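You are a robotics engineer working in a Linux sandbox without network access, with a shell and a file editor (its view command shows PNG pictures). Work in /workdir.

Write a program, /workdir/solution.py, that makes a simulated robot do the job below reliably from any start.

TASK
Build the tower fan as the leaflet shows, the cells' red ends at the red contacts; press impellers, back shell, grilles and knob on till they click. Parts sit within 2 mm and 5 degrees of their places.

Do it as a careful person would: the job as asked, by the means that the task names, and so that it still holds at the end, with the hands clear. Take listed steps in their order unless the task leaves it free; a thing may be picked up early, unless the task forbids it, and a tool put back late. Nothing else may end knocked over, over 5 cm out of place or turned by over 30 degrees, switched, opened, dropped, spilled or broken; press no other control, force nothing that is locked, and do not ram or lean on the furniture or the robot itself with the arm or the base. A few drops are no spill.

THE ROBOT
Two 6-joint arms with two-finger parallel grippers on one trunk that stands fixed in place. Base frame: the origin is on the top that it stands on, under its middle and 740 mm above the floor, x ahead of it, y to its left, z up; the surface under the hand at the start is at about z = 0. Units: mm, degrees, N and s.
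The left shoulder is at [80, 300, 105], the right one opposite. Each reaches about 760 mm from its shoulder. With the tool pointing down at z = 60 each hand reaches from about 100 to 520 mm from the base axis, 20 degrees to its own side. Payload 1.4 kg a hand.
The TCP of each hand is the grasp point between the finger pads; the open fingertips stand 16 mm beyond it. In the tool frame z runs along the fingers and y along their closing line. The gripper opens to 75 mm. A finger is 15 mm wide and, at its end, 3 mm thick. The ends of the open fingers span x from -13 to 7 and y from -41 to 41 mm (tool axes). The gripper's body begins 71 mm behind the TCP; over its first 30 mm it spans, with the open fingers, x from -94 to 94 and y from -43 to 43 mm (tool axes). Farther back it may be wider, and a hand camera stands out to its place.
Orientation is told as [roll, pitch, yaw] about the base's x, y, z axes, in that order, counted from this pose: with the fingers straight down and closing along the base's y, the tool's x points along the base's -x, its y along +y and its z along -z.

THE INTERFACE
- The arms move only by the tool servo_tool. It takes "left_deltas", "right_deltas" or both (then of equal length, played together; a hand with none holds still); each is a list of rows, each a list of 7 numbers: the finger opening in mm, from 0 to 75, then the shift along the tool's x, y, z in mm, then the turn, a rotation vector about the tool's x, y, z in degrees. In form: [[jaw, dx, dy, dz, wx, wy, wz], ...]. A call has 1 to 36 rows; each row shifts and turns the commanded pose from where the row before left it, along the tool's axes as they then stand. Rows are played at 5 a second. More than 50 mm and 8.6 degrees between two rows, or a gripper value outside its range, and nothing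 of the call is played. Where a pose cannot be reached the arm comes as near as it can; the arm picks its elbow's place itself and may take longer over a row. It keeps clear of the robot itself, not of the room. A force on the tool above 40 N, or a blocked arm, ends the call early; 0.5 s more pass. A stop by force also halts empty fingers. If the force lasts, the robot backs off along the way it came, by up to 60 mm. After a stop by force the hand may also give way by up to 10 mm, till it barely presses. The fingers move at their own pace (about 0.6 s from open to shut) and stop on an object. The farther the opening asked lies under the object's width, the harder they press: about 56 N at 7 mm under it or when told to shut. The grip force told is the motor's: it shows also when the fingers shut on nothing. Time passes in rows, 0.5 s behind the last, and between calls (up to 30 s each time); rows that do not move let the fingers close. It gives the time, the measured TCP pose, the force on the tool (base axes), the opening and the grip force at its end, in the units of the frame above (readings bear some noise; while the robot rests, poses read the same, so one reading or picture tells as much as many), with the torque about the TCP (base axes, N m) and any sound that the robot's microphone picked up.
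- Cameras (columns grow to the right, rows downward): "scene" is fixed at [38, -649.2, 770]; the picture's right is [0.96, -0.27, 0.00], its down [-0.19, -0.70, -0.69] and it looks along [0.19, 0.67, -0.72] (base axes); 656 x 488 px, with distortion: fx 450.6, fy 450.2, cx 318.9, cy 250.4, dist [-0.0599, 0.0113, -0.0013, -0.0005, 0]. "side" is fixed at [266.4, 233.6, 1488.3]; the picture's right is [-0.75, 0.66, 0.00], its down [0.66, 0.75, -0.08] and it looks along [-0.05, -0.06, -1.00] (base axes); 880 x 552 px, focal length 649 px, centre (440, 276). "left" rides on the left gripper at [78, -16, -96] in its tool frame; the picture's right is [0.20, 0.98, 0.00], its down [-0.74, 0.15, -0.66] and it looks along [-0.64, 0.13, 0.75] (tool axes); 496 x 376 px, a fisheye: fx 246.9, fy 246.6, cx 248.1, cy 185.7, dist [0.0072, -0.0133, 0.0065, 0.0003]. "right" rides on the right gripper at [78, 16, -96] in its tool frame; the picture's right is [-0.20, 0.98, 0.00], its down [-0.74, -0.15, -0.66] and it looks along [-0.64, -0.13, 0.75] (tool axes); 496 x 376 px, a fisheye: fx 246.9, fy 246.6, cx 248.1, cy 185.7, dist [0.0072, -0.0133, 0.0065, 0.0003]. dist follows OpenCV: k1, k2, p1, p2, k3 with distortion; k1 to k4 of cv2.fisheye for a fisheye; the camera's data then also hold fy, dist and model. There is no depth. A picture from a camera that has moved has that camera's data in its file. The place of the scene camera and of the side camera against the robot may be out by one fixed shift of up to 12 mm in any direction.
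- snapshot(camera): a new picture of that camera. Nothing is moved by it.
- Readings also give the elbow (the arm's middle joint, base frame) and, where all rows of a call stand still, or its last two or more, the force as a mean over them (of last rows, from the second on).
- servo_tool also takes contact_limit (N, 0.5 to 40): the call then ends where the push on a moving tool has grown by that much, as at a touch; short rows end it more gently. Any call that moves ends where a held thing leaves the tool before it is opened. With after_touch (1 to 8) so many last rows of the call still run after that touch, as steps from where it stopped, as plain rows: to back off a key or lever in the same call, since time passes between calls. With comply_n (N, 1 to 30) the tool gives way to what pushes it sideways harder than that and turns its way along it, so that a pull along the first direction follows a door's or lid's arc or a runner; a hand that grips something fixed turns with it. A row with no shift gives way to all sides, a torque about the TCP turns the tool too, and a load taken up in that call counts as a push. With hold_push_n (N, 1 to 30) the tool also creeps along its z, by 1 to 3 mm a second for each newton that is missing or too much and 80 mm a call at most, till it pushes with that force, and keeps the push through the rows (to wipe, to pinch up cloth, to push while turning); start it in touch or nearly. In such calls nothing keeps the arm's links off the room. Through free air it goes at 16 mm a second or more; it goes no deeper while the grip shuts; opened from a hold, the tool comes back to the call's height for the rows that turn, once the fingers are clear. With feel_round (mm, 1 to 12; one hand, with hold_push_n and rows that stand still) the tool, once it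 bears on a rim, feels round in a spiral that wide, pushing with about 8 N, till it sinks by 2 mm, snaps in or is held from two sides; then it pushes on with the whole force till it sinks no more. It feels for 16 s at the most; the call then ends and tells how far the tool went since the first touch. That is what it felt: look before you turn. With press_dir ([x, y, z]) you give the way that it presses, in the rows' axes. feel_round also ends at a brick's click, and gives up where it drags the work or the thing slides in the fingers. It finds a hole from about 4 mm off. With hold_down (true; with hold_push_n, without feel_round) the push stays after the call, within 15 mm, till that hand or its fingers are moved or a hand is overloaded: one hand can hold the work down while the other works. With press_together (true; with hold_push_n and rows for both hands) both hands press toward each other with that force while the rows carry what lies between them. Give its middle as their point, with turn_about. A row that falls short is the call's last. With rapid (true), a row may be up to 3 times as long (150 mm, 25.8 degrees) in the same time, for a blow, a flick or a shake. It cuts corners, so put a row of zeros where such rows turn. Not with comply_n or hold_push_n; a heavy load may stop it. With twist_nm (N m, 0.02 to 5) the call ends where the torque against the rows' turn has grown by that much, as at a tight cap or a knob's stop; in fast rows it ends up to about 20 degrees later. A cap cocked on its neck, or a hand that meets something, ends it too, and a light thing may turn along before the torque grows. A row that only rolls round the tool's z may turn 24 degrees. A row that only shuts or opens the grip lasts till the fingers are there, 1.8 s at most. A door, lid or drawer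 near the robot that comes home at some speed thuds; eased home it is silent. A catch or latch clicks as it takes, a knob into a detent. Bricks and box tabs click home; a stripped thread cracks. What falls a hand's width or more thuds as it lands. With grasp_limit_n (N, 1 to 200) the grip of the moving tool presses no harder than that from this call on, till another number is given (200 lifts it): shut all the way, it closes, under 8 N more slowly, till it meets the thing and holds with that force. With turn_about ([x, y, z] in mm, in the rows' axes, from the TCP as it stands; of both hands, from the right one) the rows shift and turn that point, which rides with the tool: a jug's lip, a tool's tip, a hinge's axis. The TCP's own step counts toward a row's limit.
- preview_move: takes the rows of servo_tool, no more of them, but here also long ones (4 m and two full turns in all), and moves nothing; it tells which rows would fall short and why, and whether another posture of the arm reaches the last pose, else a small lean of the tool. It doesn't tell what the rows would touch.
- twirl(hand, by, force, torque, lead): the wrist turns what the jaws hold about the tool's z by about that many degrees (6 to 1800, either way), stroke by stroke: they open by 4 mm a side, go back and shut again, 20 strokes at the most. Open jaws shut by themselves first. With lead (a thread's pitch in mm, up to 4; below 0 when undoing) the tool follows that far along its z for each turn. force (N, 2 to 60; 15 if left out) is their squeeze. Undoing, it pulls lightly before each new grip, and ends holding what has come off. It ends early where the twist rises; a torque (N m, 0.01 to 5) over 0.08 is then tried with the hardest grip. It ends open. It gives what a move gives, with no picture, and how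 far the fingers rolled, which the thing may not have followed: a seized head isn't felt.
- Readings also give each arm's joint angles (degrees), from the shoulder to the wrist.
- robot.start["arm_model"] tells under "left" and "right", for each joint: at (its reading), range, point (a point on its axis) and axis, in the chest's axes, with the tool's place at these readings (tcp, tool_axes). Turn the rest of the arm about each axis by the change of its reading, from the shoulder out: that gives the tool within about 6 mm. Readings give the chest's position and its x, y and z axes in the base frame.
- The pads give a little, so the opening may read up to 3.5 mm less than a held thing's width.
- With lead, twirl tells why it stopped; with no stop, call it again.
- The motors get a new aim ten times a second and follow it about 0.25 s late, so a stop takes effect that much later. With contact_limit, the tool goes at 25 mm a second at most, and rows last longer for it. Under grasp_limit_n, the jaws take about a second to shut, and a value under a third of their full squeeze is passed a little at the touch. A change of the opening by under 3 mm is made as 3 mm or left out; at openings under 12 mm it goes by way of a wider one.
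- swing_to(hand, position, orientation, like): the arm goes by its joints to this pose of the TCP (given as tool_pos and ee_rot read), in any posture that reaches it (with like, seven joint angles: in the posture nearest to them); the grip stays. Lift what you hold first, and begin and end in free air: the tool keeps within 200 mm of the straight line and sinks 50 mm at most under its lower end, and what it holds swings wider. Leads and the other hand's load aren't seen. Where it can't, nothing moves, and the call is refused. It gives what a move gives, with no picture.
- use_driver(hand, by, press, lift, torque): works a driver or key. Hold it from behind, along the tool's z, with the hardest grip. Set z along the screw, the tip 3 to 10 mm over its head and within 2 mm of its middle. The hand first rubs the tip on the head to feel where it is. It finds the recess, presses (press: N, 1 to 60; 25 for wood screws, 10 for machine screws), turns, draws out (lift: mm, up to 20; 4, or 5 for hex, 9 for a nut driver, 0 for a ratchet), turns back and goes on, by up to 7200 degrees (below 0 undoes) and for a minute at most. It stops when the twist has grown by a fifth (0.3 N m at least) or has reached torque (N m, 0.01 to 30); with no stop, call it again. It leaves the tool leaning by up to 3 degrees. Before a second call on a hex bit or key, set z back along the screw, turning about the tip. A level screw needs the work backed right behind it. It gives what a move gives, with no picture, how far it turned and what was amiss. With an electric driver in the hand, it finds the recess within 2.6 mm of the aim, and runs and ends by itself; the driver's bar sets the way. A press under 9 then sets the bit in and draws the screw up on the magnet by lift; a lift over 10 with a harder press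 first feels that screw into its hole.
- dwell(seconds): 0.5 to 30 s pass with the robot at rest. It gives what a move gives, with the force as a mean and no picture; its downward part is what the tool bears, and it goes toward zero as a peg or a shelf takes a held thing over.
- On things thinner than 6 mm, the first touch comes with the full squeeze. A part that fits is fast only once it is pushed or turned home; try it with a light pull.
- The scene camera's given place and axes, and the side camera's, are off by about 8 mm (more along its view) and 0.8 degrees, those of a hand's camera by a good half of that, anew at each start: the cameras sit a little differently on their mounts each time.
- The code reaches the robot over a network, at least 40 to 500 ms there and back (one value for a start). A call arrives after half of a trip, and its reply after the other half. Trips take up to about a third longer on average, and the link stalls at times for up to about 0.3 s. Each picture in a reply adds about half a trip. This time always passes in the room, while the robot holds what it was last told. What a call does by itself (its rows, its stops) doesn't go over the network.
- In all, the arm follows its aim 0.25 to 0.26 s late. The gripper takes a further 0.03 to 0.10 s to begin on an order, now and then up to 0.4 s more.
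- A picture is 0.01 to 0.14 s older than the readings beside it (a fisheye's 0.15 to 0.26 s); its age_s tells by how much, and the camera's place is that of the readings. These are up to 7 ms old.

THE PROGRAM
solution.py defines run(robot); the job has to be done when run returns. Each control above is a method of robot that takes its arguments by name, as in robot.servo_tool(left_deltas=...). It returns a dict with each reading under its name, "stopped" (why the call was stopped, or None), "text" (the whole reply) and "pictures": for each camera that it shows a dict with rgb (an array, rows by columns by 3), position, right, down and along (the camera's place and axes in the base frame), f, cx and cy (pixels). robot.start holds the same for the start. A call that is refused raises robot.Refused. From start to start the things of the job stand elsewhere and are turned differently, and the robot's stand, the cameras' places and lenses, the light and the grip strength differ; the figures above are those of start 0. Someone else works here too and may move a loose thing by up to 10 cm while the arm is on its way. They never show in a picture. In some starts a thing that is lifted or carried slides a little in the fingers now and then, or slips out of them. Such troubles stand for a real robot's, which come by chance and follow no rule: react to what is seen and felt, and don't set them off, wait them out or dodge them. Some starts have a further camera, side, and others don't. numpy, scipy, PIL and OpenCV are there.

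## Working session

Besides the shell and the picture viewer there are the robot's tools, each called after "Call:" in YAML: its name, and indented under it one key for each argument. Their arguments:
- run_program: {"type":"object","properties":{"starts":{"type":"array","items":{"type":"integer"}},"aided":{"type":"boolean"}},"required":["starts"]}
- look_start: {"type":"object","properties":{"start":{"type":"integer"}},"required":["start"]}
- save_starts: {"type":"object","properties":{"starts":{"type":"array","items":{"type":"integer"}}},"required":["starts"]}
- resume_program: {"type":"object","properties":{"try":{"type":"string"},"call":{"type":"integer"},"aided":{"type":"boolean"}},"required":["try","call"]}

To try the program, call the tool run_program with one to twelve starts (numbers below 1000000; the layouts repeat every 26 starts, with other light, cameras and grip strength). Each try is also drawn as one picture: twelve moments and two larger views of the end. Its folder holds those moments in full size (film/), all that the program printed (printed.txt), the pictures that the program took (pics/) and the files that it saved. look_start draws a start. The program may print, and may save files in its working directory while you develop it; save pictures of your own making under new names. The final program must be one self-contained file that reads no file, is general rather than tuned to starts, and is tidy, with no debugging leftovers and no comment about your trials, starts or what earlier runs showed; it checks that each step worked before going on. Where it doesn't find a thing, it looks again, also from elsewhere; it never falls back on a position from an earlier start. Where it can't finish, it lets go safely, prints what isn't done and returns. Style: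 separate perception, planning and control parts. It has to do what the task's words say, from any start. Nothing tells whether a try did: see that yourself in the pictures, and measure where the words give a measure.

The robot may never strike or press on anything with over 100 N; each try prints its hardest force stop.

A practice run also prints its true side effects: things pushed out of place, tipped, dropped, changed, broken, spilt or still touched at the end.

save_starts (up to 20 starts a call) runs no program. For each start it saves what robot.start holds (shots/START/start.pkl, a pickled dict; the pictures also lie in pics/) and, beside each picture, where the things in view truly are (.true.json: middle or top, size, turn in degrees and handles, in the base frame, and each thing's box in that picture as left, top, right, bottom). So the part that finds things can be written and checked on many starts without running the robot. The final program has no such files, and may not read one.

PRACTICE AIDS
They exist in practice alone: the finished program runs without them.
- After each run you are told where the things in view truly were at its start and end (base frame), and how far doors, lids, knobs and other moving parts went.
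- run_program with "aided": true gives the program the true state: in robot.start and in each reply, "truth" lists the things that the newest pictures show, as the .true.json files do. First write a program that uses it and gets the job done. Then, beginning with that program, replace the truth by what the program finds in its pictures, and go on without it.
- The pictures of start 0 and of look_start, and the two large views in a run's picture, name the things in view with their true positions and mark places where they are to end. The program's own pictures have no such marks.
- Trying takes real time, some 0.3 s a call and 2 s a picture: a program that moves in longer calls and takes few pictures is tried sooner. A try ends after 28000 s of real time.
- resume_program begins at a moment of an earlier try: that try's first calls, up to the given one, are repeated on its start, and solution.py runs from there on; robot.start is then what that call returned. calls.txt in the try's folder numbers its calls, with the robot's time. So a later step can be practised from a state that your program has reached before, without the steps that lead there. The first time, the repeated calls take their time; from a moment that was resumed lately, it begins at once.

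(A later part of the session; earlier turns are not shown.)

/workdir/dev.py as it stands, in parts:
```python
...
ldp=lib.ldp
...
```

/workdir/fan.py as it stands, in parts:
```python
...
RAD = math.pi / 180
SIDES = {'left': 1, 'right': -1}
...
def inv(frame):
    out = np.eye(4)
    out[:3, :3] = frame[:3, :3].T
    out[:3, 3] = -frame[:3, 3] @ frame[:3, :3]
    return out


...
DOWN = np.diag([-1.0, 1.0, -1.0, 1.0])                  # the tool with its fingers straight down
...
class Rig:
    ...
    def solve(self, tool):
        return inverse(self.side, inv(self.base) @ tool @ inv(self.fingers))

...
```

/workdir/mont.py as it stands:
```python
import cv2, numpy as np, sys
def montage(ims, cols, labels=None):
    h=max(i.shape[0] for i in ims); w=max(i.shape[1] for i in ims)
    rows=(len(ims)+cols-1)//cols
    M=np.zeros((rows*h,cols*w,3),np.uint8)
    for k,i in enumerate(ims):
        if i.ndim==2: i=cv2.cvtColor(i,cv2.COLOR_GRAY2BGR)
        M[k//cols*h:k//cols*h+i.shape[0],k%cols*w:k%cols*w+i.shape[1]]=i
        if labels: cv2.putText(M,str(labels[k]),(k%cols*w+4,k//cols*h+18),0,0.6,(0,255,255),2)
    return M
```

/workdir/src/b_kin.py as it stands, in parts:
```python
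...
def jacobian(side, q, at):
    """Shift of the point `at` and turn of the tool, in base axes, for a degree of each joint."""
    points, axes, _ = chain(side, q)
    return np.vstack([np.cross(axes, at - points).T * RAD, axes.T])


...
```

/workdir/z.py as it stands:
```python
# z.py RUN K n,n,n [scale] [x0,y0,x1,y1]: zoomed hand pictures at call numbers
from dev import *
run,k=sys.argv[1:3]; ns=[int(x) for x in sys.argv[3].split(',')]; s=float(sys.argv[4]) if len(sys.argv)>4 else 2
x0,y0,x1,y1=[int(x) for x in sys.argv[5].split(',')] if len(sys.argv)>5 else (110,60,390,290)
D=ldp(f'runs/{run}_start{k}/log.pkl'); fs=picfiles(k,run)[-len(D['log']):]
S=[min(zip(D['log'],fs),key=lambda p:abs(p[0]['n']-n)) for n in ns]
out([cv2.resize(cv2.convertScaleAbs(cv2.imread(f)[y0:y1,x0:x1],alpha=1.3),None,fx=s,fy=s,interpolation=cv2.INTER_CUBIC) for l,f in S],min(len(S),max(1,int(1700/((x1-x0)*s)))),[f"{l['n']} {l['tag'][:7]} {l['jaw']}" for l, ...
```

View /workdir/v/a.png

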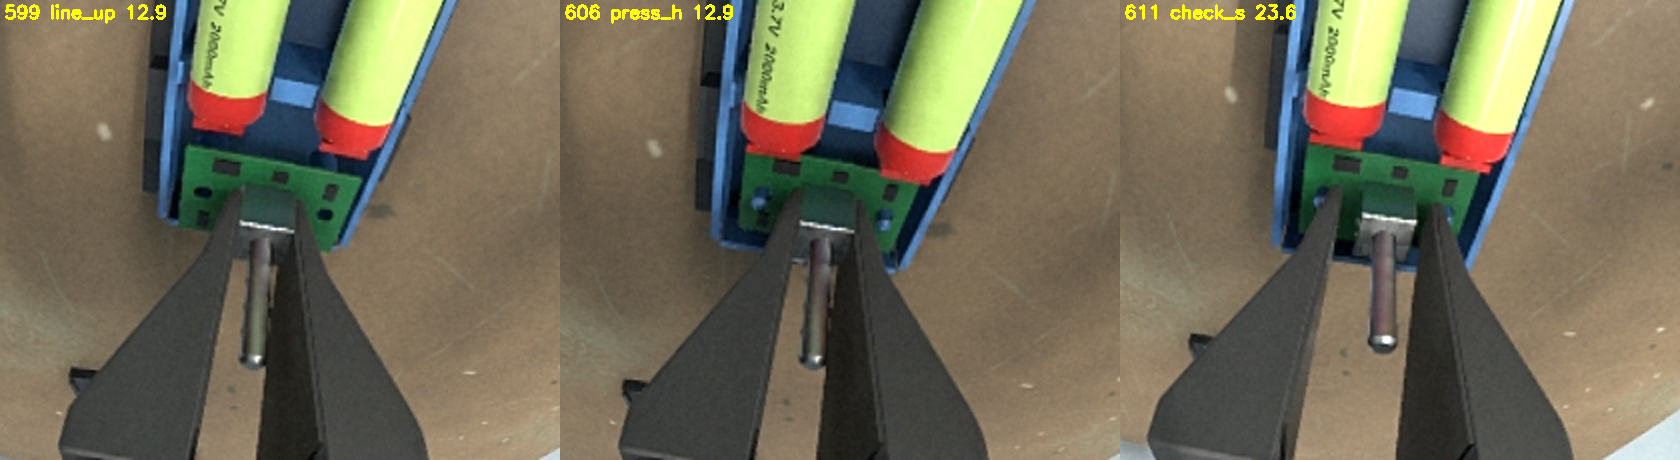

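```bash
cd /workdir && for k in 16 21 24 22 7 15 1 18 4; do echo "== $k"; awk '/^BACK/{f=1} /^GRILLE/{f=0} f' runs/018_start$k/notes.txt | grep -E "^BACK|DONE|sink|PRINT|press|heard" | cut -c1-120 | head -14; done
```

```text
== 16
BACK SHELL L [282.4 195.7 0.0] -> seat [0.0 0.0] yaw 0 0 lean 0 roll 0 ease 19 ck 791 t 1051
  sink 6 h 3.27 16.94 [-0.0 0.2 3.3 0.1 0.1 -0.2] [1.7 -2.1 13.9]
   press 14 dz -0.74 [0.8 -1.7 13.8]
   press 18 dz -0.09 [0.6 -1.5 18.0]
   press 22 dz -0.68 [1.4 -1.0 22.5]
   press 26 dz -1.25 [2.1 1.0 25.4]
   press 30 dz -1.06 [-0.2 1.6 29.8]
   press 33 dz -0.19 [0.8 -0.2 33.0]
  sink 3 h 0.72 17.28 [1.1 -0.0 0.7 0.0 -0.1 -0.1] [2.0 -2.3 2.1]
   press 14 dz -0.78 [1.1 -0.2 13.8]
   press 18 dz -0.49 [-0.7 1.0 18.7]
   press 22 dz -1.09 [0.8 2.2 22.3]
    heard snap 850
   press 26 dz -1.09 [0.4 0.9 25.1]
== 21
BACK SHELL L [374.9 203.1 0.0] -> seat [0.0 0.0] yaw 0 0 lean 0 roll 0 ease 20 ck 801 t 1129
  sink 6 h 3.91 17.68 [-0.2 -0.8 3.9 -0.0 -0.1 0.1] [0.5 -3.1 11.6]
  sink 6 h 3.81 17.67 [0.2 -0.6 3.8 0.1 -0.2 0.2] [-0.3 -0.8 10.8]
  sink 6 h 3.75 16.75 [-0.5 -0.4 3.8 0.1 -0.1 0.2] [-1.1 -1.1 10.7]
  sink 6 h 3.49 18.43 [0.1 -0.7 3.5 0.0 0.1 -0.2] [-1.2 0.0 9.5]
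    heard snap 881
   press 14 dz -3.82 [0.9 0.6 11.1]
  DONE 0.92 0.80 [-0.0 -0.0 0.0 -0.1 -0.0 -0.0] [1.3 3.2 21.2] z[26.0, 69.0] tilt 0 yaw -90.0
== 24
BACK SHELL L [392.5 139.9 0.0] -> seat [0.0 0.0] yaw 0 0 lean 0 roll 0 ease 20 ck 788 t 960
  sink 4 h 0.83 17.05 [0.6 1.1 0.8 -0.1 -0.1 0.1] [1.5 -1.5 4.7]
   press 14 dz -1.88 [-0.3 -0.7 14.4]
   press 18 dz -0.48 [-1.4 0.3 17.1]
    heard snap 819
   press 22 dz -1.52 [-2.1 1.0 20.6]
  DONE 0.93 0.80 [-0.1 -0.1 0.1 -0.1 0.0 0.0] [-0.6 -0.2 21.2] z[26.0, 69.0] tilt 0 yaw -90.0
== 22
BACK SHELL L [382.4 185.6 0.0] -> seat [0.0 0.0] yaw 0 0 lean 0 roll 0 ease 20 ck 592 t 898
  sink 5 h 0.94 16.84 [0.5 0.4 0.9 -0.0 -0.2 0.2] [-1.2 -0.7 6.1]
   press 14 dz -0.84 [-1.7 1.2 15.0]
   press 18 dz -0.26 [-1.6 0.7 19.2]
    heard snap 638
   press 22 dz -1.25 [-0.4 1.7 22.0]
  DONE 0.93 0.80 [-0.0 -0.1 0.0 -0.2 -0.0 -0.0] [2.4 2.5 21.2] z[26.0, 69.0] tilt 0 yaw -90.0
== 7
BACK SHELL R [417.8 -211.5 0.0] -> seat [0.0 0.0] yaw 180 180 lean 0 roll 0 ease 19 ck 693 t 953
  sink 5 h 3.72 15.05 [-0.3 0.6 3.7 -0.0 0.2 -0.0] [-0.9 -0.2 10.9]
  sink 5 h 0.01 16.15 [1.0 -0.1 0.0 -0.1 -0.2 -0.3] [-0.6 1.2 8.8]
   press 14 dz 0.18 [-1.6 -0.6 16.5]
   press 18 dz 0.04 [-2.8 -1.2 18.8]
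   press 22 dz -0.03 [-1.2 -1.2 22.2]
   press 26 dz -1.92 [-1.0 -0.2 26.5]
   press 30 dz -1.77 [-2.9 -0.9 29.8]
   press 33 dz 0.06 [-2.8 -0.2 33.3]
  sink 6 h 4.63 16.53 [-0.1 -0.3 4.6 -0.1 0.1 -0.0] [0.3 1.3 12.1]
  sink 5 h 5.02 16.01 [-0.3 -0.7 5.0 -0.1 -0.1 0.2] [-1.1 0.7 11.0]
  sink 5 h 4.44 19.76 [-0.8 0.3 4.4 0.1 0.2 0.1] [2.0 1.9 9.3]
  sink 7 h 1.56 17.43 [1.8 0.1 1.6 0.1 -0.4 0.1] [0.7 1.1 11.4]
   press 14 dz 0.06 [0.8 1.5 14.6]
== 15
BACK SHELL L [412.3 54.1 0.0] -> table [212.0 416.0] yaw 180 180 lean 0 roll 0 ease 14 ck 565 t 909
  sink 5 h 0.51 5.85 [-0.2 1.9 0.5 0.3 0.1 -0.0] [2.6 0.2 15.3]
BACK SHELL L [210.5 414.9 0.0] -> seat [0.0 0.0] yaw 0 0 lean 0 roll 0 ease 19 ck 593 t 949
  sink 5 h 4.05 13.56 [1.2 0.6 4.1 0.1 -0.3 0.0] [2.6 -5.6 13.5]
  sink 6 h 4.36 15.88 [1.5 0.9 4.4 0.1 -0.3 0.1] [2.2 -4.0 8.9]
  sink 5 h 0.63 17.91 [1.5 -0.3 0.6 -0.1 -0.2 0.0] [2.2 -3.2 6.0]
   press 14 dz -1.56 [-3.2 6.0 12.5]
   press 18 dz -0.74 [-2.8 5.7 16.2]
    heard snap 656
   press 22 dz -1.10 [-2.3 5.3 20.5]
  DONE 0.91 0.80 [-0.1 -0.1 0.1 -0.2 0.0 -0.0] [-0.5 -0.3 21.2] z[26.0, 69.0] tilt 0 yaw -90.0
== 1
BACK SHELL R [313.3 -64.1 0.0] -> table [260.0 -464.0] yaw 0 0 lean 0 roll 0 ease 10 ck 648 t 976
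  sink 4 h 0.87 2.71 [1.5 -2.2 0.9 -0.5 -0.1 0.1] [-0.3 -4.8 12.5]
BACK SHELL R [257.5 -464.8 0.0] -> seat [0.0 0.0] yaw 180 180 lean 0 roll 0 ease 19 ck 676 t 1018
  sink 7 h 0.44 18.71 [-0.5 -1.3 0.4 0.1 0.1 0.1] [-1.3 2.4 10.7]
   press 14 dz -0.18 [0.2 -0.2 14.3]
   press 18 dz -0.45 [2.3 1.5 20.1]
    heard snap 725
   press 22 dz -1.60 [0.9 0.8 22.6]
  DONE 0.97 0.71 [-0.0 0.0 -0.0 0.1 0.0 0.0] [-0.3 0.4 21.2] z[26.0, 69.0] tilt 0 yaw -90.0
== 18
BACK SHELL L [377.6 191.4 0.0] -> seat [0.0 0.0] yaw 0 0 lean 0 roll 0 ease 20 ck 1013 t 1251
  sink 6 h 4.07 19.59 [1.3 0.0 4.1 0.3 -0.2 0.0] [-1.4 -2.7 11.0]
  sink 6 h 3.64 16.68 [-0.6 0.9 3.6 0.5 0.3 -0.0] [-0.5 -1.4 10.9]
  sink 10 h 11.71 39.68 [7.6 1.1 11.7 8.4 20.6 0.0] [-0.4 5.9 9.3]
  sink 11 h 5.55 24.06 [-2.8 -0.5 5.6 0.3 1.1 0.2] [1.3 -4.5 9.1]
PRINT Trying again: the left arm was stopped: stopped in row 3 (left hand): the force on the tool passed its limit at 57
  sink 6 h 19.74 18.90 [-10.4 9.2 19.7 2.2 3.3 -0.5] [5.4 -1.5 5.2]
BACK SHELL L [388.2 201.4 0.0] -> seat [0.0 0.0] yaw 180 180 lean 0 roll 0 ease 19 ck 1268 t 1565
PRINT Trying again: the back shell is not where it was.
BACK SHELL L [390.8 199.8 0.0] -> seat [0.0 0.0] yaw 180 180 lean 0 roll 0 ease 18 ck 1280 t 1588
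PRINT Trying again: the back shell is not where it was.
BACK SHELL L [391.0 200.0 0.0] -> seat [0.0 0.0] yaw 180 180 lean 0 roll 0 ease 18 ck 1292 t 1610
PRINT Trying again: the back shell is not where it was.
BACK SHELL L [390.8 200.0 0.0] -> seat [0.0 0.0] yaw 180 180 lean 0 roll 0 ease 18 ck 1304 t 1632
== 4
BACK SHELL L [377.2 18.3 0.0] -> seat [0.0 0.0] yaw 0 0 lean 0 roll 0 ease 19 ck 655 t 855
  sink 5 h 0.60 15.32 [1.7 -0.4 0.6 -0.0 -0.3 -0.1] [-1.3 0.4 7.3]
   press 14 dz -1.18 [0.2 0.5 15.0]
   press 18 dz -0.35 [-2.6 5.4 17.1]
    heard snap 696
   press 22 dz -1.50 [-2.6 4.5 20.8]
  DONE 0.94 0.80 [-0.1 -0.2 0.2 -0.4 0.0 0.0] [0.9 0.2 21.2] z[26.0, 69.0] tilt 0 yaw -90.0
```

```bash
cd /workdir && export OMP_NUM_THREADS=1 && ls v/ | head -50; awk '/^BACK/{f=1} /^GRILLE/{f=0} f' runs/018_start18/notes.txt | cut -c1-150 | head -62
```

```text
a.png
b.png
c.png
sc0.png
sc18.png
sc9.png
side.png
BACK SHELL L [377.6 191.4 0.0] -> seat [0.0 0.0] yaw 0 0 lean 0 roll 0 ease 20 ck 1013 t 1251
  seen [377.6 191.4 0.7] truth [-0.6 -0.6 21.0] z[0.0, 43.0] tilt 0 yaw -86.0
  seen [379.7 190.4 0.5] truth [-1.8 -2.6 21.0] z[0.0, 43.0] tilt 0 yaw -86.0
  lower 2 [-1.5 -0.5 -0.8] [-1.0 -1.1 2.8]
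   load 1026 w 59.20 0.67 0.53 [-1.6 0.2 0.1 0.0 -0.6 0.3]
   load 1029 w 59.20 0.61 0.53 [-1.9 0.4 0.4 0.3 -0.4 0.2]
   asm 1.00 0.05 [-0.1 2.4 0.4 -0.1 -0.0 -0.0]
   load 1032 w 59.20 0.64 0.53 [-1.5 0.3 0.0 0.0 -0.5 0.3]
   asm 0.00 0.00 [0.0 -0.0 -0.0 0.0 0.0 0.0]
  settle 0 [-1.3 -0.6 0.5 -0.1 -0.2 0.0]
   load 1037 w 59.20 0.74 0.53 [-1.6 0.2 0.1 -0.1 -0.5 0.3]
   asm 0.00 0.00 [0.0 0.0 -0.0 0.0 0.0 0.0]
   trim 5 [1.4 0.6 0.2] [0.4 0.3 -0.1]
   load 1043 w 59.20 0.77 0.53 [-1.5 0.3 0.0 0.0 -0.6 0.3]
   asm 0.00 0.00 [0.0 -0.0 0.0 0.0 0.0 0.0]
  sink 6 h 4.07 19.59 [1.3 0.0 4.1 0.3 -0.2 0.0] [-1.4 -2.7 11.0]
   load 1053 w 59.20 0.75 0.53 [-1.5 0.2 0.1 -0.0 -0.5 0.3]
   asm 0.00 0.00 [0.0 -0.0 0.0 0.0 0.0 0.0]
   trim 2 [1.4 0.6 0.2] [0.5 0.1 0.3]
   load 1056 w 59.20 0.75 0.53 [-1.5 0.2 0.1 -0.0 -0.5 0.3]
   asm 0.00 0.00 [0.0 -0.0 0.0 0.0 0.0 0.0]
  sink 6 h 3.64 16.68 [-0.6 0.9 3.6 0.5 0.3 -0.0] [-0.5 -1.4 10.9]
   load 1066 w 59.20 0.74 0.53 [-1.5 0.3 0.1 0.0 -0.5 0.3]
   asm 0.00 0.00 [-0.0 0.0 0.0 0.0 0.0 0.0]
   trim 12 [2.2 2.0 0.2] [0.3 0.8 0.9]
   load 1079 w 59.20 0.75 0.53 [-1.5 0.3 0.1 0.1 -0.5 0.3]
   asm 0.00 0.00 [0.0 -0.0 0.0 0.0 0.0 0.0]
   trim 12 [0.2 0.9 0.9] [0.7 0.7 0.7]
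   load 1092 w 59.20 0.72 0.53 [-1.5 0.4 0.1 0.1 -0.4 0.4]
   asm 0.00 0.00 [-0.0 -0.0 0.0 0.0 0.0 0.0]
   trim 12 [0.5 0.7 0.4] [0.9 1.4 0.3]
   load 1105 w 59.20 0.76 0.53 [-1.5 0.5 0.1 0.3 -0.5 0.3]
   asm 0.00 0.00 [0.0 -0.0 0.0 0.0 0.0 0.0]
   trim 12 [0.8 1.4 0.5] [2.4 2.9 1.1]
  sink 10 h 11.71 39.68 [7.6 1.1 11.7 8.4 20.6 0.0] [-0.4 5.9 9.3]
   load 1132 w 59.20 0.42 0.43 [8.3 0.9 -3.3 -0.2 -13.5 0.6]
   asm 0.00 0.00 [0.0 -0.0 0.0 0.0 0.0 0.0]
   trim 12 [5.7 -15.0 0.4] [1.3 -4.1 -0.9]
   load 1145 w 59.20 0.69 0.41 [2.9 0.2 -0.3 -0.1 -11.1 0.0]
   asm 0.00 0.00 [0.0 -0.0 -0.0 0.0 0.0 0.0]
   trim 12 [2.7 -9.7 0.5] [1.8 -9.2 -0.1]
   load 1158 w 59.20 0.66 0.41 [2.9 0.3 -0.3 -0.0 -10.9 0.0]
   asm 0.00 0.00 [0.0 -0.0 0.0 0.0 0.0 0.0]
   trim 12 [1.7 -9.3 -0.1] [2.1 -7.9 -0.5]
   load 1171 w 59.20 0.58 0.42 [2.6 -0.0 -0.1 -0.9 -10.4 0.1]
   asm 0.00 0.00 [0.0 -0.0 0.0 0.0 0.0 0.0]
   trim 12 [2.4 -8.2 -0.9] [1.1 -1.7 -1.4]
  sink 11 h 5.55 24.06 [-2.8 -0.5 5.6 0.3 1.1 0.2] [1.3 -4.5 9.1]
   load 1197 w 59.20 0.72 0.41 [2.7 0.6 -0.2 0.4 -10.3 0.1]
   asm 0.00 0.00 [0.0 -0.0 0.0 0.0 0.0 0.0]
   trim 12 [-0.7 -0.2 -0.8] [1.1 1.7 -0.5]
   load 1210 w 59.20 0.67 0.42 [2.5 0.6 -0.2 0.3 -10.3 0.2]
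   asm 0.00 0.00 [-0.0 0.0 0.0 0.0 0.0 0.0]
   trim 12 [1.1 1.6 -0.8] [1.7 0.9 0.3]
   load 1223 w 59.20 0.73 0.41 [2.5 0.5 -0.0 0.2 -10.3 0.2]
   asm 0.00 0.00 [-0.0 -0.0 0.0 0.0 0.0 0.0]
   trim 12 [1.8 0.9 0.5] [4.5 1.7 0.5]
   load 1236 w 59.20 0.73 0.42 [2.5 0.6 -0.2 0.3 -10.2 0.2]
   asm 0.75 0.08 [-0.0 -1.3 -0.1 0.0 0.0 -0.2]
   trim 12 [4.4 1.6 0.4] [2.0 4.7 1.8]
  STOP 1250 servo_tool {'stopped': 'stopped in row 3 (left hand): the force on the tool passed its limit at 57 N (the readings are from after the stop
  STOP 1251 swing_to {'stopped': None, 't': 1547.1, 'stops so far': '1, the hardest at 57 N'}
```

```bash
cd /workdir && export OMP_NUM_THREADS=1 && python3 - <<'E'
from dev import *
D=ldp('runs/018_start18/log.pkl'); S=D['shell']
for c in D['calls']:
    if 1044<=c['n']<=1122 and 'aim' in c and (c['n']<1066 or c['n']%2==0):
        T=inv(S)@c['tool']@inv(DOWN) if False else inv(S)@c['tool']
        print(c['n'],c['tag'][:6],c['rows'],'q',c['q'].round(1),'aim-q',(c['aim']-c['q']).round(1),'p',T[:3,3].round(1),'F',c['reply']['left_ft_force'])
E
python3 z.py 018 18 1029,1043,1066,1105,1132,1197 1.1 0,0,496,376
```

```text
1044 sink 3 q [ 33.9  -0.8 119.1  62.3  90.9 -54.1] aim-q [-0.1  1.7 -0.7  0.1  0.3  0.1] p [ 1.8 -1.1 43. ] F [-1.1, 2.8, -1.2]
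1045 sink 3 q [ 33.2  -2.7 121.1  59.8  89.7 -54.5] aim-q [-1.  -0.3  0.2 -0.6 -0.5 -1.2] p [ 3.3 -1.3 39.6] F [3.2, -4.6, 0.8]
1046 sink 3 q [ 33.2  -2.6 121.6  59.1  89.8 -54.6] aim-q [-1.   1.9  0.3 -0.8  0.2 -1.2] p [ 2.1 -0.6 37. ] F [-2.0, -1.1, 4.9]
1047 sink 3 q [ 33.2  -2.6 121.7  59.   89.9 -54.5] aim-q [-1.   2.1  0.7 -1.3  0.2 -1.2] p [ 2.  -0.6 36.5] F [-1.2, -1.6, 6.9]
1048 sink 3 q [ 33.2  -2.5 121.8  58.9  89.9 -54.5] aim-q [-1.   2.4  1.1 -1.6 -0.4 -1.2] p [ 1.9 -0.5 36.4] F [-1.9, -1.9, 8.9]
1049 sink 3 q [ 33.2  -2.5 121.8  58.9  89.9 -54.5] aim-q [-1.   2.8  1.5 -1.8 -1.  -1.2] p [ 1.9 -0.5 36.2] F [-1.4, -2.7, 11.0]
1051 insert 4 q [ 33.   -3.6 118.5  63.3  90.2 -54.6] aim-q [-0.8 -0.1 -1.6  0.9 -0.  -1.1] p [ 1.6 -1.  54.2] F [-0.6, -0.6, -3.3]
1052 insert 2 q [ 33.   -2.8 119.2  62.2  89.5 -54.8] aim-q [-0.8  1.3  0.2 -0.5 -0.3 -0.9] p [ 2.8 -0.8 48.5] F [-0.7, -1.4, 2.1]
1054 trim 4 q [ 33.2  -2.8 119.2  62.1  89.9 -54.7] aim-q [-0.2  0.6 -0.6 -0.8  1.3  0. ] p [ 2.7 -0.2 48.7] F [0.8, 0.6, -0.5]
1055 trim 4 q [ 33.3  -2.8 119.2  62.1  90.1 -54.7] aim-q [-0.1  0.5 -0.6 -0.   1.1  0.1] p [ 2.5 -0.  48.8] F [1.3, 1.1, -1.2]
1057 sink 3 q [ 33.4  -1.2 119.3  62.   90.1 -54.6] aim-q [-0.1  1.5 -0.6  0.1  0.2  0.1] p [ 2.4 -0.8 42.7] F [0.3, 2.6, 0.6]
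1058 sink 3 q [ 33.   -2.6 120.9  60.1  90.1 -54.7] aim-q [-0.6 -0.3  0.5 -1.   0.3  0.2] p [ 2.4 -0.6 40.3] F [3.8, -4.2, 0.4]
1059 sink 3 q [ 33.1  -2.  121.3  59.4  90.1 -54.6] aim-q [-0.7  1.3  0.5 -0.9  0.2  0. ] p [ 2.5 -0.2 36.9] F [-0.4, -1.0, 3.2]
1060 sink 3 q [ 33.2  -2.1 121.4  59.2  90.5 -54.4] aim-q [-0.8  0.6  1.  -1.5 -0.1 -0.1] p [ 1.7  0.7 36.7] F [3.9, -2.3, 6.2]
1061 sink 3 q [ 33.1  -2.5 121.8  58.8  90.3 -54.5] aim-q [-0.7  1.3  1.  -1.5 -1.7 -1. ] p [ 1.5  0.5 36.2] F [2.8, -2.7, 9.0]
1062 sink 3 q [ 33.2  -2.4 121.9  58.7  90.3 -54.4] aim-q [-0.8  2.7  1.4 -1.7 -2.3 -0. ] p [ 1.3  0.3 35.8] F [-0.5, -1.4, 10.9]
1064 insert 5 q [ 33.1  -3.3 118.3  63.5  89.7 -54.5] aim-q [-0.7 -0.3 -1.5  0.7 -0.4 -1. ] p [ 2.1 -1.  54.2] F [-0.6, 0.2, -3.7]
1065 insert 2 q [ 33.4  -3.2 119.3  62.3  89.7 -54.4] aim-q [-0.3  1.8  0.  -0.7  0.2  0. ] p [ 2.3 -1.6 49.6] F [0.3, 0.9, 2.5]
1068 trim 4 q [ 33.7  -3.2 119.3  62.1  90.9 -54.3] aim-q [-0.3  0.5 -0.5 -0.8  1.1  0. ] p [ 1.7 -0.1 50.2] F [1.1, 0.8, -1.0]
1070 trim 4 q [ 34.2  -3.2 119.3  62.2  91.7 -53.4] aim-q [-0.   0.5 -0.6  0.   1.2 -1.3] p [ 1.4 -0.6 50.7] F [0.5, 2.1, -0.2]
1072 trim 4 q [ 34.5  -3.2 119.3  62.1  92.1 -53.5] aim-q [-0.1  0.5 -0.6 -0.9  0.2 -1.2] p [ 1.5 -0.2 51. ] F [-0.2, -0.3, 0.3]
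1074 trim 4 q [ 34.9  -3.3 119.3  62.   92.5 -53.1] aim-q [-0.2  0.6 -0.6 -0.8  1.1 -1.3] p [ 2.6 -0.2 51.4] F [2.3, -1.1, -0.4]
1076 trim 4 q [ 35.4  -3.2 119.3  62.1  93.2 -52.2] aim-q [-0.3  0.5 -0.6 -0.   1.   0. ] p [ 2.8 -0.7 52. ] F [1.9, -0.4, -1.5]
1078 trim 4 q [ 36.2  -3.2 119.3  62.   94.1 -51.8] aim-q [-0.3  0.5 -0.6  0.1  1.  -0.2] p [ 3.5 -0.5 52.7] F [1.5, 1.6, -1.1]
1080 trim 4 q [ 36.4  -3.2 119.2  62.1  94.  -50.9] aim-q [-0.2  0.5 -0.5 -0.1  1.4  0.4] p [ 4.6 -1.6 52.8] F [0.8, 0.9, -0.7]
1082 trim 4 q [ 36.6  -3.3 119.3  62.1  94.8 -51.1] aim-q [-0.1  0.5 -0.6 -0.1  1.2 -1.2] p [ 3.5 -0.8 53.4] F [0.8, -0.5, -0.3]
1084 trim 4 q [ 37.1  -3.2 119.3  62.1  95.3 -50.8] aim-q [-0.4  0.5 -0.6  0.   1.  -0.2] p [ 4.2 -0.9 53.9] F [1.2, 0.7, -1.0]
1086 trim 4 q [ 38.   -3.2 119.3  62.1  96.3 -50. ] aim-q [-0.4  0.4 -0.6 -0.   1.2 -1.4] p [ 5.4 -1.5 54.7] F [0.3, 0.8, -1.7]
1088 trim 4 q [ 38.8  -3.2 119.2  62.1  97.5 -49.1] aim-q [-0.3  0.5 -0.6 -0.   1.  -0.1] p [ 5.6 -1.3 56.1] F [0.0, 1.9, -0.9]
1090 trim 4 q [ 39.4  -3.2 119.2  62.1  97.8 -48.5] aim-q [-0.5  0.5 -0.6 -0.   1.3 -1.9] p [ 7.2 -2.4 56.3] F [1.4, 0.6, -1.1]
1094 trim 4 q [ 40.1  -3.2 119.2  62.2  99.1 -47.2] aim-q [-0.2  0.5 -0.6 -0.   1.2  0.3] p [ 7.  -2.1 57.8] F [1.4, -0.5, -0.5]
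1096 trim 4 q [ 40.6  -3.2 119.2  62.8  99.7 -47.4] aim-q [-0.2  0.5 -0.6 -1.2  1.4 -0. ] p [ 6.1 -3.4 58.8] F [-0.2, 2.3, -2.2]
1098 trim 4 q [ 41.3  -3.2 119.2  62.5 100.5 -46.2] aim-q [-0.4  0.5 -0.6 -0.1  1.3  0. ] p [ 7.8 -3.3 59.3] F [0.9, 2.0, -1.1]
1100 trim 4 q [ 42.1  -3.2 119.1  62.5 101.5 -45.8] aim-q [-0.4  0.5 -0.6 -0.1  1.3 -0.3] p [ 8.7 -3.1 60.6] F [1.0, 1.2, -0.5]
1102 trim 4 q [ 42.8  -3.2 119.1  62.6 102.6 -45.4] aim-q [-0.4  0.5 -0.6 -0.   1.3 -1.6] p [ 9.  -3.2 61.8] F [1.0, 0.3, -1.2]
1104 trim 4 q [ 43.4  -3.2 119.1  62.6 103.4 -44.7] aim-q [-0.4  0.5 -0.6  0.   1.2  0.1] p [ 9.7 -3.1 62.8] F [0.8, 1.4, -2.0]
1106 trim 4 q [ 43.7  -3.2 119.1  62.6 103.6 -43.7] aim-q [-0.3  0.5 -0.6 -0.   1.3  0.4] p [10.4 -3.9 63.1] F [-0.5, 2.2, -0.5]
1108 trim 4 q [ 44.   -3.1 119.   63.  104.2 -43.2] aim-q [-0.1  0.4 -0.5 -1.1  1.5  0.2] p [ 9.3 -4.2 64.2] F [-0.5, 3.1, -0.7]
1110 trim 4 q [ 44.8  -3.1 119.   63.  105.2 -43.2] aim-q [-0.4  0.5 -0.6 -1.   1.2 -1.5] p [10.4 -4.1 65.5] F [-0.9, 1.5, -0.2]
1112 trim 4 q [ 45.3  -3.1 118.9  62.9 105.7 -42.8] aim-q [-0.4  0.5 -0.5 -1.   1.5  0.4] p [11.5 -3.8 66.5] F [1.5, 0.5, -0.5]
1114 trim 4 q [ 46.2  -3.1 118.9  63.3 106.6 -41.3] aim-q [-0.4  0.5 -0.6 -0.1  1.9 -0.2] p [12.7 -5.8 67.5] F [-0.1, 1.9, -2.0]
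1116 trim 4 q [ 46.9  -3.1 118.9  63.3 107.5 -41.1] aim-q [-0.6  0.5 -0.6 -0.   2.1 -0.1] p [13.7 -5.5 68.7] F [-0.1, 1.1, -0.5]
1118 sink 4 q [ 47.8   4.4 118.3  63.  108.8 -39.9] aim-q [-0.2  2.4  0.   0.4 -0.2 -0.7] p [15.7 -4.3 46.8] F [-0.4, 3.9, 5.2]
1120 sink 3 q [ 47.8   5.9 117.6  63.5 109.2 -39.3] aim-q [-0.   2.5 -0.3 -0.3  0.2 -0.2] p [16.  -3.2 44.7] F [-2.1, 6.1, 4.5]
1122 sink 3 q [ 48.    6.4 117.4  63.6 109.1 -38.6] aim-q [-0.1  2.7 -0.5 -0.1  0.2 -0.2] p [16.3 -3.5 43.8] F [-0.5, 4.7, 3.1]
```

View /workdir/v/a.png

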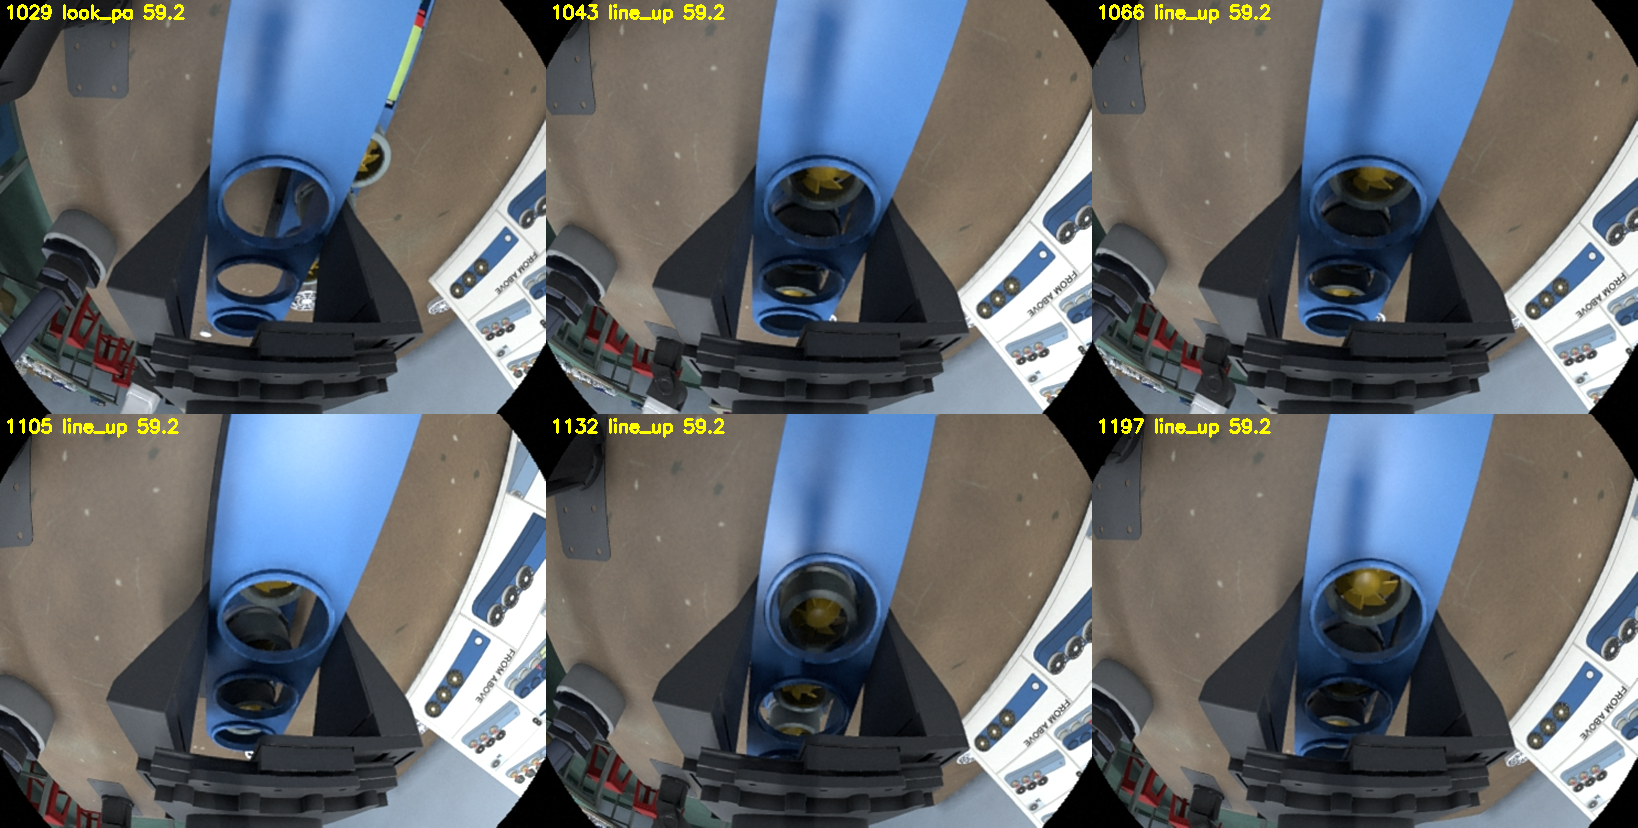

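```bash
cd /workdir && export OMP_NUM_THREADS=1 && cat src/b_kin.py | sed -n 1,75p; cat > aimfit.py <<'E'
from dev import *
run=sys.argv[1]
for k in sys.argv[2].split(','):
    D=ldp(f'runs/{run}_start{k}/log.pkl')
    for h in SIDES:
        rows=[];ys=[];prev=None;js=[];cur=[]
        for c in D['calls']:
            if c['name']=='swing_to' and c['n']>60: break
            if c.get('h')!=h: continue
            if prev is not None and c['tag'] not in('sink','press','press_home','trim') and c['rows']>8:
                J=np.linalg.inv(jacobian(SIDES[h],c['q'],np.array([397,295*SIDES[h],120.])))
                for j in range(6):
                    d=c['aim'][j]-c['q'][j]
                    if abs(c['way'][j])==1 and abs(c['q'][j]-prev['q'][j])>3:
                        r=np.zeros(19); r[:6]=J[j]; r[6+j]=1; r[12+j]=-c['way'][j]; r[18]=-(j==1)*c['way'][j]*math.sin(c['q'][1]*RAD); rows.append(r); ys.append(-d); js.append(j)
            prev=c
        A=np.array(rows); y=np.array(ys); js=np.array(js)
        if len(y)<100: continue
        def fit(sp):
            w=np.ones(len(y))
            for _ in range(5):
                x=np.linalg.solve(A.T@(A*w[:,None])/.15**2+np.diag(1/sp**2),A.T@(w*y)/.15**2); e=y-A@x; w=1/(1+(e/.25)**2)
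            return x,np.array([1.48*np.median(abs(e[js==j])) for j in range(6)])
        x0,e0=fit(np.array([1e-4]*6+[.3]*6+[2]*7)); x,e=fit(np.array([1]*3+[.5]*3+[.1]*6+[2]*7))
        print(k,h[0],len(y),'E',x[:6],'b',x[6:12],'res',e0,e)
E
python3 aimfit.py 018 18,16,21,24,7,1
```

```text
# ===================================================================== kinematics

DOWN = np.diag([-1.0, 1.0, -1.0, 1.0])                  # the tool with its fingers straight down
ARM_BASE = np.array([60.0, 300.0, 105.0])               # of the left arm; the right one is its mirror image
SHOULDER, UPPER_ARM, FOREARM, FOREARM_BEND, WRIST = 20.0, 264.0, 252.24, 103.76, 74.0
TCP_FROM_WRIST = np.array([44.0, 0.0, 166.3])
JOINT_LOW = np.array([-148.0, -88, 36, -88, 2, -118])   # the elbow is kept from stretching out
JOINT_HIGH = np.array([173.0, 118, 175, 88, 178, 118])


def chain(side, q):
    """A point on each joint's axis, the axes, and the tool's pose."""
    swing = rot((0, 0, -side * q[0]))
    ahead, across, up = swing.T
    lean, rise = q[1] * RAD, (FOREARM_BEND - q[1] - q[2]) * RAD
    base = ARM_BASE * (1, side, 1)
    shoulder = base + SHOULDER * ahead
    elbow = shoulder + UPPER_ARM * (math.sin(lean) * ahead + math.cos(lean) * up)
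    knuckle = elbow + FOREARM * (math.cos(rise) * ahead + math.sin(rise) * up)
    pitched = swing @ rot((0, q[1] + q[2] + q[3] - 180, 0))
    wrist = knuckle - WRIST * pitched[:, 2]
    tool = np.eye(4)
    tool[:3, :3] = pitched @ rot((side * (q[4] - 90), 0, 0)) @ rot((0, 0, side * q[5])) @ DOWN[:3, :3]
    tool[:3, 3] = wrist + tool[:3, :3] @ TCP_FROM_WRIST
    points = np.array([base, shoulder, elbow, knuckle, wrist, wrist])
    axes = np.array([-side * up, across, across, across, side * pitched[:, 0], -side * tool[:3, 2]])
    return points, axes, tool


def forward(side, q):
    return chain(side, q)[2]


def jacobian(side, q, at):
    """Shift of the point `at` and turn of the tool, in base axes, for a degree of each joint."""
    points, axes, _ = chain(side, q)
    return np.vstack([np.cross(axes, at - points).T * RAD, axes.T])


def inverse(side, tool):
    """The joint angles for a pose of the tool, or None beyond the arm's length."""
    wrist = tool[:3, 3] - tool[:3, :3] @ TCP_FROM_WRIST - ARM_BASE * (1, side, 1)
    heading = math.atan2(wrist[1], wrist[0]) / RAD
    m = rot((0, 0, -heading)) @ tool[:3, :3] @ DOWN[:3, :3]
    pitch, roll, spin = math.atan2(m[0, 2], m[2, 2]), -math.asin(m[1, 2]), math.atan2(m[1, 0], m[1, 1])
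    out = math.hypot(wrist[0], wrist[1]) - SHOULDER + WRIST * math.sin(pitch)
    up = wrist[2] + WRIST * math.cos(pitch)
    span = math.hypot(out, up)
    if not 30 < span < UPPER_ARM + FOREARM - 6:
        return None
    lean = math.atan2(out, up) - math.acos((UPPER_ARM ** 2 + span ** 2 - FOREARM ** 2) / (2 * UPPER_ARM * span))
    rise = math.atan2(up - UPPER_ARM * math.cos(lean), out - UPPER_ARM * math.sin(lean))
    return np.array([-side * heading, lean / RAD, FOREARM_BEND - (lean + rise) / RAD,
                     180 - FOREARM_BEND + (pitch + rise) / RAD, 90 + side * roll / RAD, side * spin / RAD])


def joint_margin(q):
    return -99.0 if q is None else min((q - JOINT_LOW).min(), (JOINT_HIGH - q).min())


def read_tool(reply, hand):
    roll, pitch, yaw = reply[hand + '_ee_rot']
    return flat(*reply[hand + '_tool_pos'], yaw) @ pose(turn=(0, pitch, 0)) @ pose(turn=(roll, 0, 0)) @ DOWN


def read_joints(reply, hand):
    """The joint readings, made finer by the reading of the tool's pose."""
    q = np.delete(np.array(reply[hand + '_joint angles'], float), 2)
    told, model = read_tool(reply, hand), forward(SIDES[hand], q)
    weight = np.repeat([10.0, 25.0], 3)
    miss = np.concatenate([told[:3, 3] - model[:3, 3], rotvec(told @ inv(model))]) * weight
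    slope = jacobian(SIDES[hand], q, model[:3, 3]) * weight[:, None]
    return q + np.linalg.solve(slope.T @ slope + np.eye(6) * 800, slope.T @ miss)


18 l 160 E [-1.52 -0.06 -1.38 -0.08  0.08 -0.18] b [ 0.01 -0.06  0.17  0.06 -0.1   0.09] res [0.34 0.35 0.47 0.41 0.2  0.27] [0.28 0.36 0.39 0.3  0.17 0.42]
16 l 153 E [-0.48 -0.11 -0.5  -0.06 -0.01  0.1 ] b [ 0.    0.08  0.09  0.02 -0.02  0.01] res [0.18 0.21 0.28 0.2  0.1  0.28] [0.16 0.17 0.25 0.17 0.12 0.23]
21 l 210 E [ 0.17  0.3  -0.2  -0.02  0.08 -0.19] b [-0.01  0.04  0.05  0.09 -0.04  0.01] res [0.14 0.3  0.44 0.19 0.16 0.31] [0.19 0.19 0.31 0.14 0.12 0.29]
24 l 171 E [-0.59 -0.17 -0.92  0.12  0.3   0.05] b [ 0.01  0.09  0.02 -0.01 -0.11 -0.03] res [0.17 0.23 0.28 0.23 0.11 0.31] [0.17 0.25 0.27 0.21 0.06 0.33]
24 r 119 E [-1.04  0.04  0.6   0.08 -0.01  0.16] b [ 0.01  0.1   0.07  0.02 -0.03  0.03] res [0.24 0.14 0.32 0.19 0.15 0.21] [0.15 0.16 0.2  0.14 0.11 0.16]
7 l 102 E [-2.02 -0.58 -0.75  0.07  0.14 -0.06] b [ 0.04  0.05 -0.03 -0.   -0.05 -0.04] res [0.23 0.33 0.33 0.21 0.15 0.18] [0.29 0.23 0.47 0.23 0.13 0.2 ]
7 r 215 E [ 0.77 -0.26 -1.52  0.19  0.12  0.03] b [-0.01 -0.03  0.15  0.13 -0.01  0.05] res [0.33 0.34 0.3  0.28 0.17 0.3 ] [0.21 0.24 0.29 0.33 0.22 0.31]
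```

```bash
cd /workdir && export OMP_NUM_THREADS=1 && awk '/^BOARD/{f=1} /^GRILLE/{f=0} f' runs/018_start4/notes.txt | tail -n +9 | cut -c1-130 | head -60; python3 - <<'E'
from dev import *
D=ldp('runs/018_start4/log.pkl'); last=None
for l in D['log']:
    t=[t for t in l['truth'] if 'board' in t['name']]
    if t and l['n']>600:
        s=(t[0]['centre'],t[0]['tilt'],t[0]['foot_top_z'])
        if s!=last: print(l['n'],l['tag'],s)
        last=s
    if l['n']>900: break
E
```

```text
  seen [213.7 -431.9 -0.1] truth [-0.7 1.9 26.0] z[0.0, 51.0] tilt 0 yaw 0.0
  seen [215.4 -433.0 0.3] truth [-2.4 3.0 26.0] z[0.0, 51.0] tilt 0 yaw 0.0
  lower 2 [0.2 -0.1 -0.1] [-0.2 -0.1 2.3]
   load 601 w 12.90 0.99 0.94 [-1.8 -0.5 0.2 0.3 -0.5 0.2]
   load 604 w 12.90 0.99 0.94 [-1.9 -0.5 0.3 0.4 -0.5 0.0]
   asm 0.98 0.15 [0.0 0.3 0.3 -0.0 0.1 -0.1]
  settle 1 [0.9 1.7 1.8 -0.1 0.3 -0.2]
   load 608 w 12.90 0.87 0.94 [-2.3 -0.3 0.8 0.1 -0.2 0.5]
   asm 0.91 0.14 [0.0 0.5 0.6 0.0 0.2 -0.3]
   trim 12 [1.1 1.8 -0.4] [-0.5 -1.7 -0.2]
   load 621 w 12.90 0.74 0.94 [-2.5 -0.3 1.1 -0.2 0.0 -0.5]
   asm 0.95 0.15 [0.1 -0.5 0.9 0.0 0.0 0.1]
   trim 11 [-2.5 -1.6 0.5] [-0.1 0.3 0.1]
   load 633 w 12.90 0.65 0.94 [-2.3 -0.2 1.0 0.1 -0.2 0.1]
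   asm 0.96 0.16 [0.5 -0.3 0.8 0.1 0.1 0.0]
   trim 12 [0.3 -0.4 -0.1] [-0.0 -0.0 -0.1]
   load 646 w 12.90 0.62 0.94 [-2.2 -0.2 1.1 0.0 -0.2 -0.2]
   asm 0.91 0.15 [0.5 -0.2 0.8 0.1 0.1 0.0]
  sink 0 h -0.59 -0.59 [-0.9 0.5 -0.6 -0.7 0.2 -0.0] [-2.1 -3.7 -1.4]
   press 5 dz -1.06 [2.7 1.7 5.5]
   load 649 w 12.90 0.64 0.94 [-2.3 -0.2 1.1 0.1 -0.2 -0.2]
   asm 0.94 0.15 [0.5 -0.1 0.8 0.1 0.1 0.1]
   asm 0.86 0.23 [-2.2 0.2 3.4 0.3 0.9 0.1]
  DONE 0.65 1.00 [0.5 -0.6 0.3 0.1 -0.8 -0.2] [1.5 -0.9 25.3] z[22.0, 73.0] tilt 0 yaw 90.0
BACK SHELL L [377.2 18.3 0.0] -> seat [0.0 0.0] yaw 0 0 lean 0 roll 0 ease 19 ck 655 t 855
  seen [376.7 19.0 0.5] truth [1.0 0.3 21.0] z[0.0, 43.0] tilt 0 yaw -88.0
  seen [378.4 17.1 0.7] truth [-1.0 -1.3 21.0] z[0.0, 43.0] tilt 0 yaw -88.0
  lower 2 [-1.2 -1.4 -1.3] [-0.2 0.0 1.7]
   load 671 w 59.30 0.76 0.54 [-1.1 0.3 -0.6 0.1 -0.4 -0.1]
   load 674 w 59.30 0.66 0.54 [-1.1 0.3 -0.6 -0.0 -0.4 -0.0]
   asm 0.96 0.13 [-0.2 0.5 0.1 -0.1 -0.0 0.0]
   load 677 w 59.30 0.75 0.54 [-1.1 0.3 -0.6 0.1 -0.4 -0.0]
   asm 0.00 0.00 [-0.0 -0.0 0.0 0.0 0.0 0.0]
  settle 5 [0.4 -2.6 3.0 0.2 0.3 -0.0]
   load 686 w 59.30 0.76 0.54 [-1.0 0.3 -0.6 0.1 -0.4 -0.0]
   asm 0.00 0.00 [-0.0 -0.0 0.0 0.0 0.0 0.0]
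   trim 1 [-0.1 4.2 0.4] [0.2 0.5 0.4]
   load 688 w 59.30 0.75 0.54 [-1.0 0.3 -0.6 -0.0 -0.5 -0.1]
   asm 0.00 0.00 [-0.0 -0.0 0.0 0.0 0.0 0.0]
  sink 5 h 0.60 15.32 [1.7 -0.4 0.6 -0.0 -0.3 -0.1] [-1.3 0.4 7.3]
   press 14 dz -1.18 [0.2 0.5 15.0]
   press 18 dz -0.35 [-2.6 5.4 17.1]
    heard snap 696
   press 22 dz -1.50 [-2.6 4.5 20.8]
   load 698 w 59.30 0.83 0.54 [-1.0 0.3 -0.5 0.1 -0.7 -0.1]
   asm 0.00 0.00 [-0.0 -0.0 0.0 0.0 0.0 0.0]
   asm 0.94 0.80 [0.6 -1.4 1.4 -0.2 -0.0 -0.1]
  DONE 0.94 0.80 [-0.1 -0.2 0.2 -0.4 0.0 0.0] [0.9 0.2 21.2] z[26.0, 69.0] tilt 0 yaw -90.0
601 take ([213.0, -432.0, 51.0], 0, [25.0, 77.0])
604 insert ([278.0, 141.0, 74.0], 1, [48.0, 100.0])
608 line_up ([281.0, 142.0, 58.0], 1, [32.0, 83.0])
621 line_up ([283.0, 144.0, 55.0], 1, [29.0, 80.0])
633 line_up ([280.0, 142.0, 48.0], 0, [22.0, 74.0])
646 line_up ([280.0, 141.0, 48.0], 0, [22.0, 74.0])
649 press_home ([280.0, 141.0, 48.0], 0, [22.0, 73.0])
654 check_seated ([279.0, 141.0, 48.0], 0, [22.0, 73.0])
661 take ([284.0, 129.0, 49.0], 24, [17.0, 80.0])
686 line_up ([285.0, 130.0, 49.0], 24, [17.0, 80.0])
698 press_home ([284.0, 115.0, 38.0], 58, [9.0, 67.0])
735 press_home ([284.0, 115.0, 38.0], 59, [9.0, 67.0])
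769 press_home ([284.0, 116.0, 38.0], 59, [9.0, 67.0])
804 press_home ([284.0, 115.0, 38.0], 60, [9.0, 66.0])
882 press_home ([284.0, 115.0, 37.0], 60, [9.0, 66.0])
```

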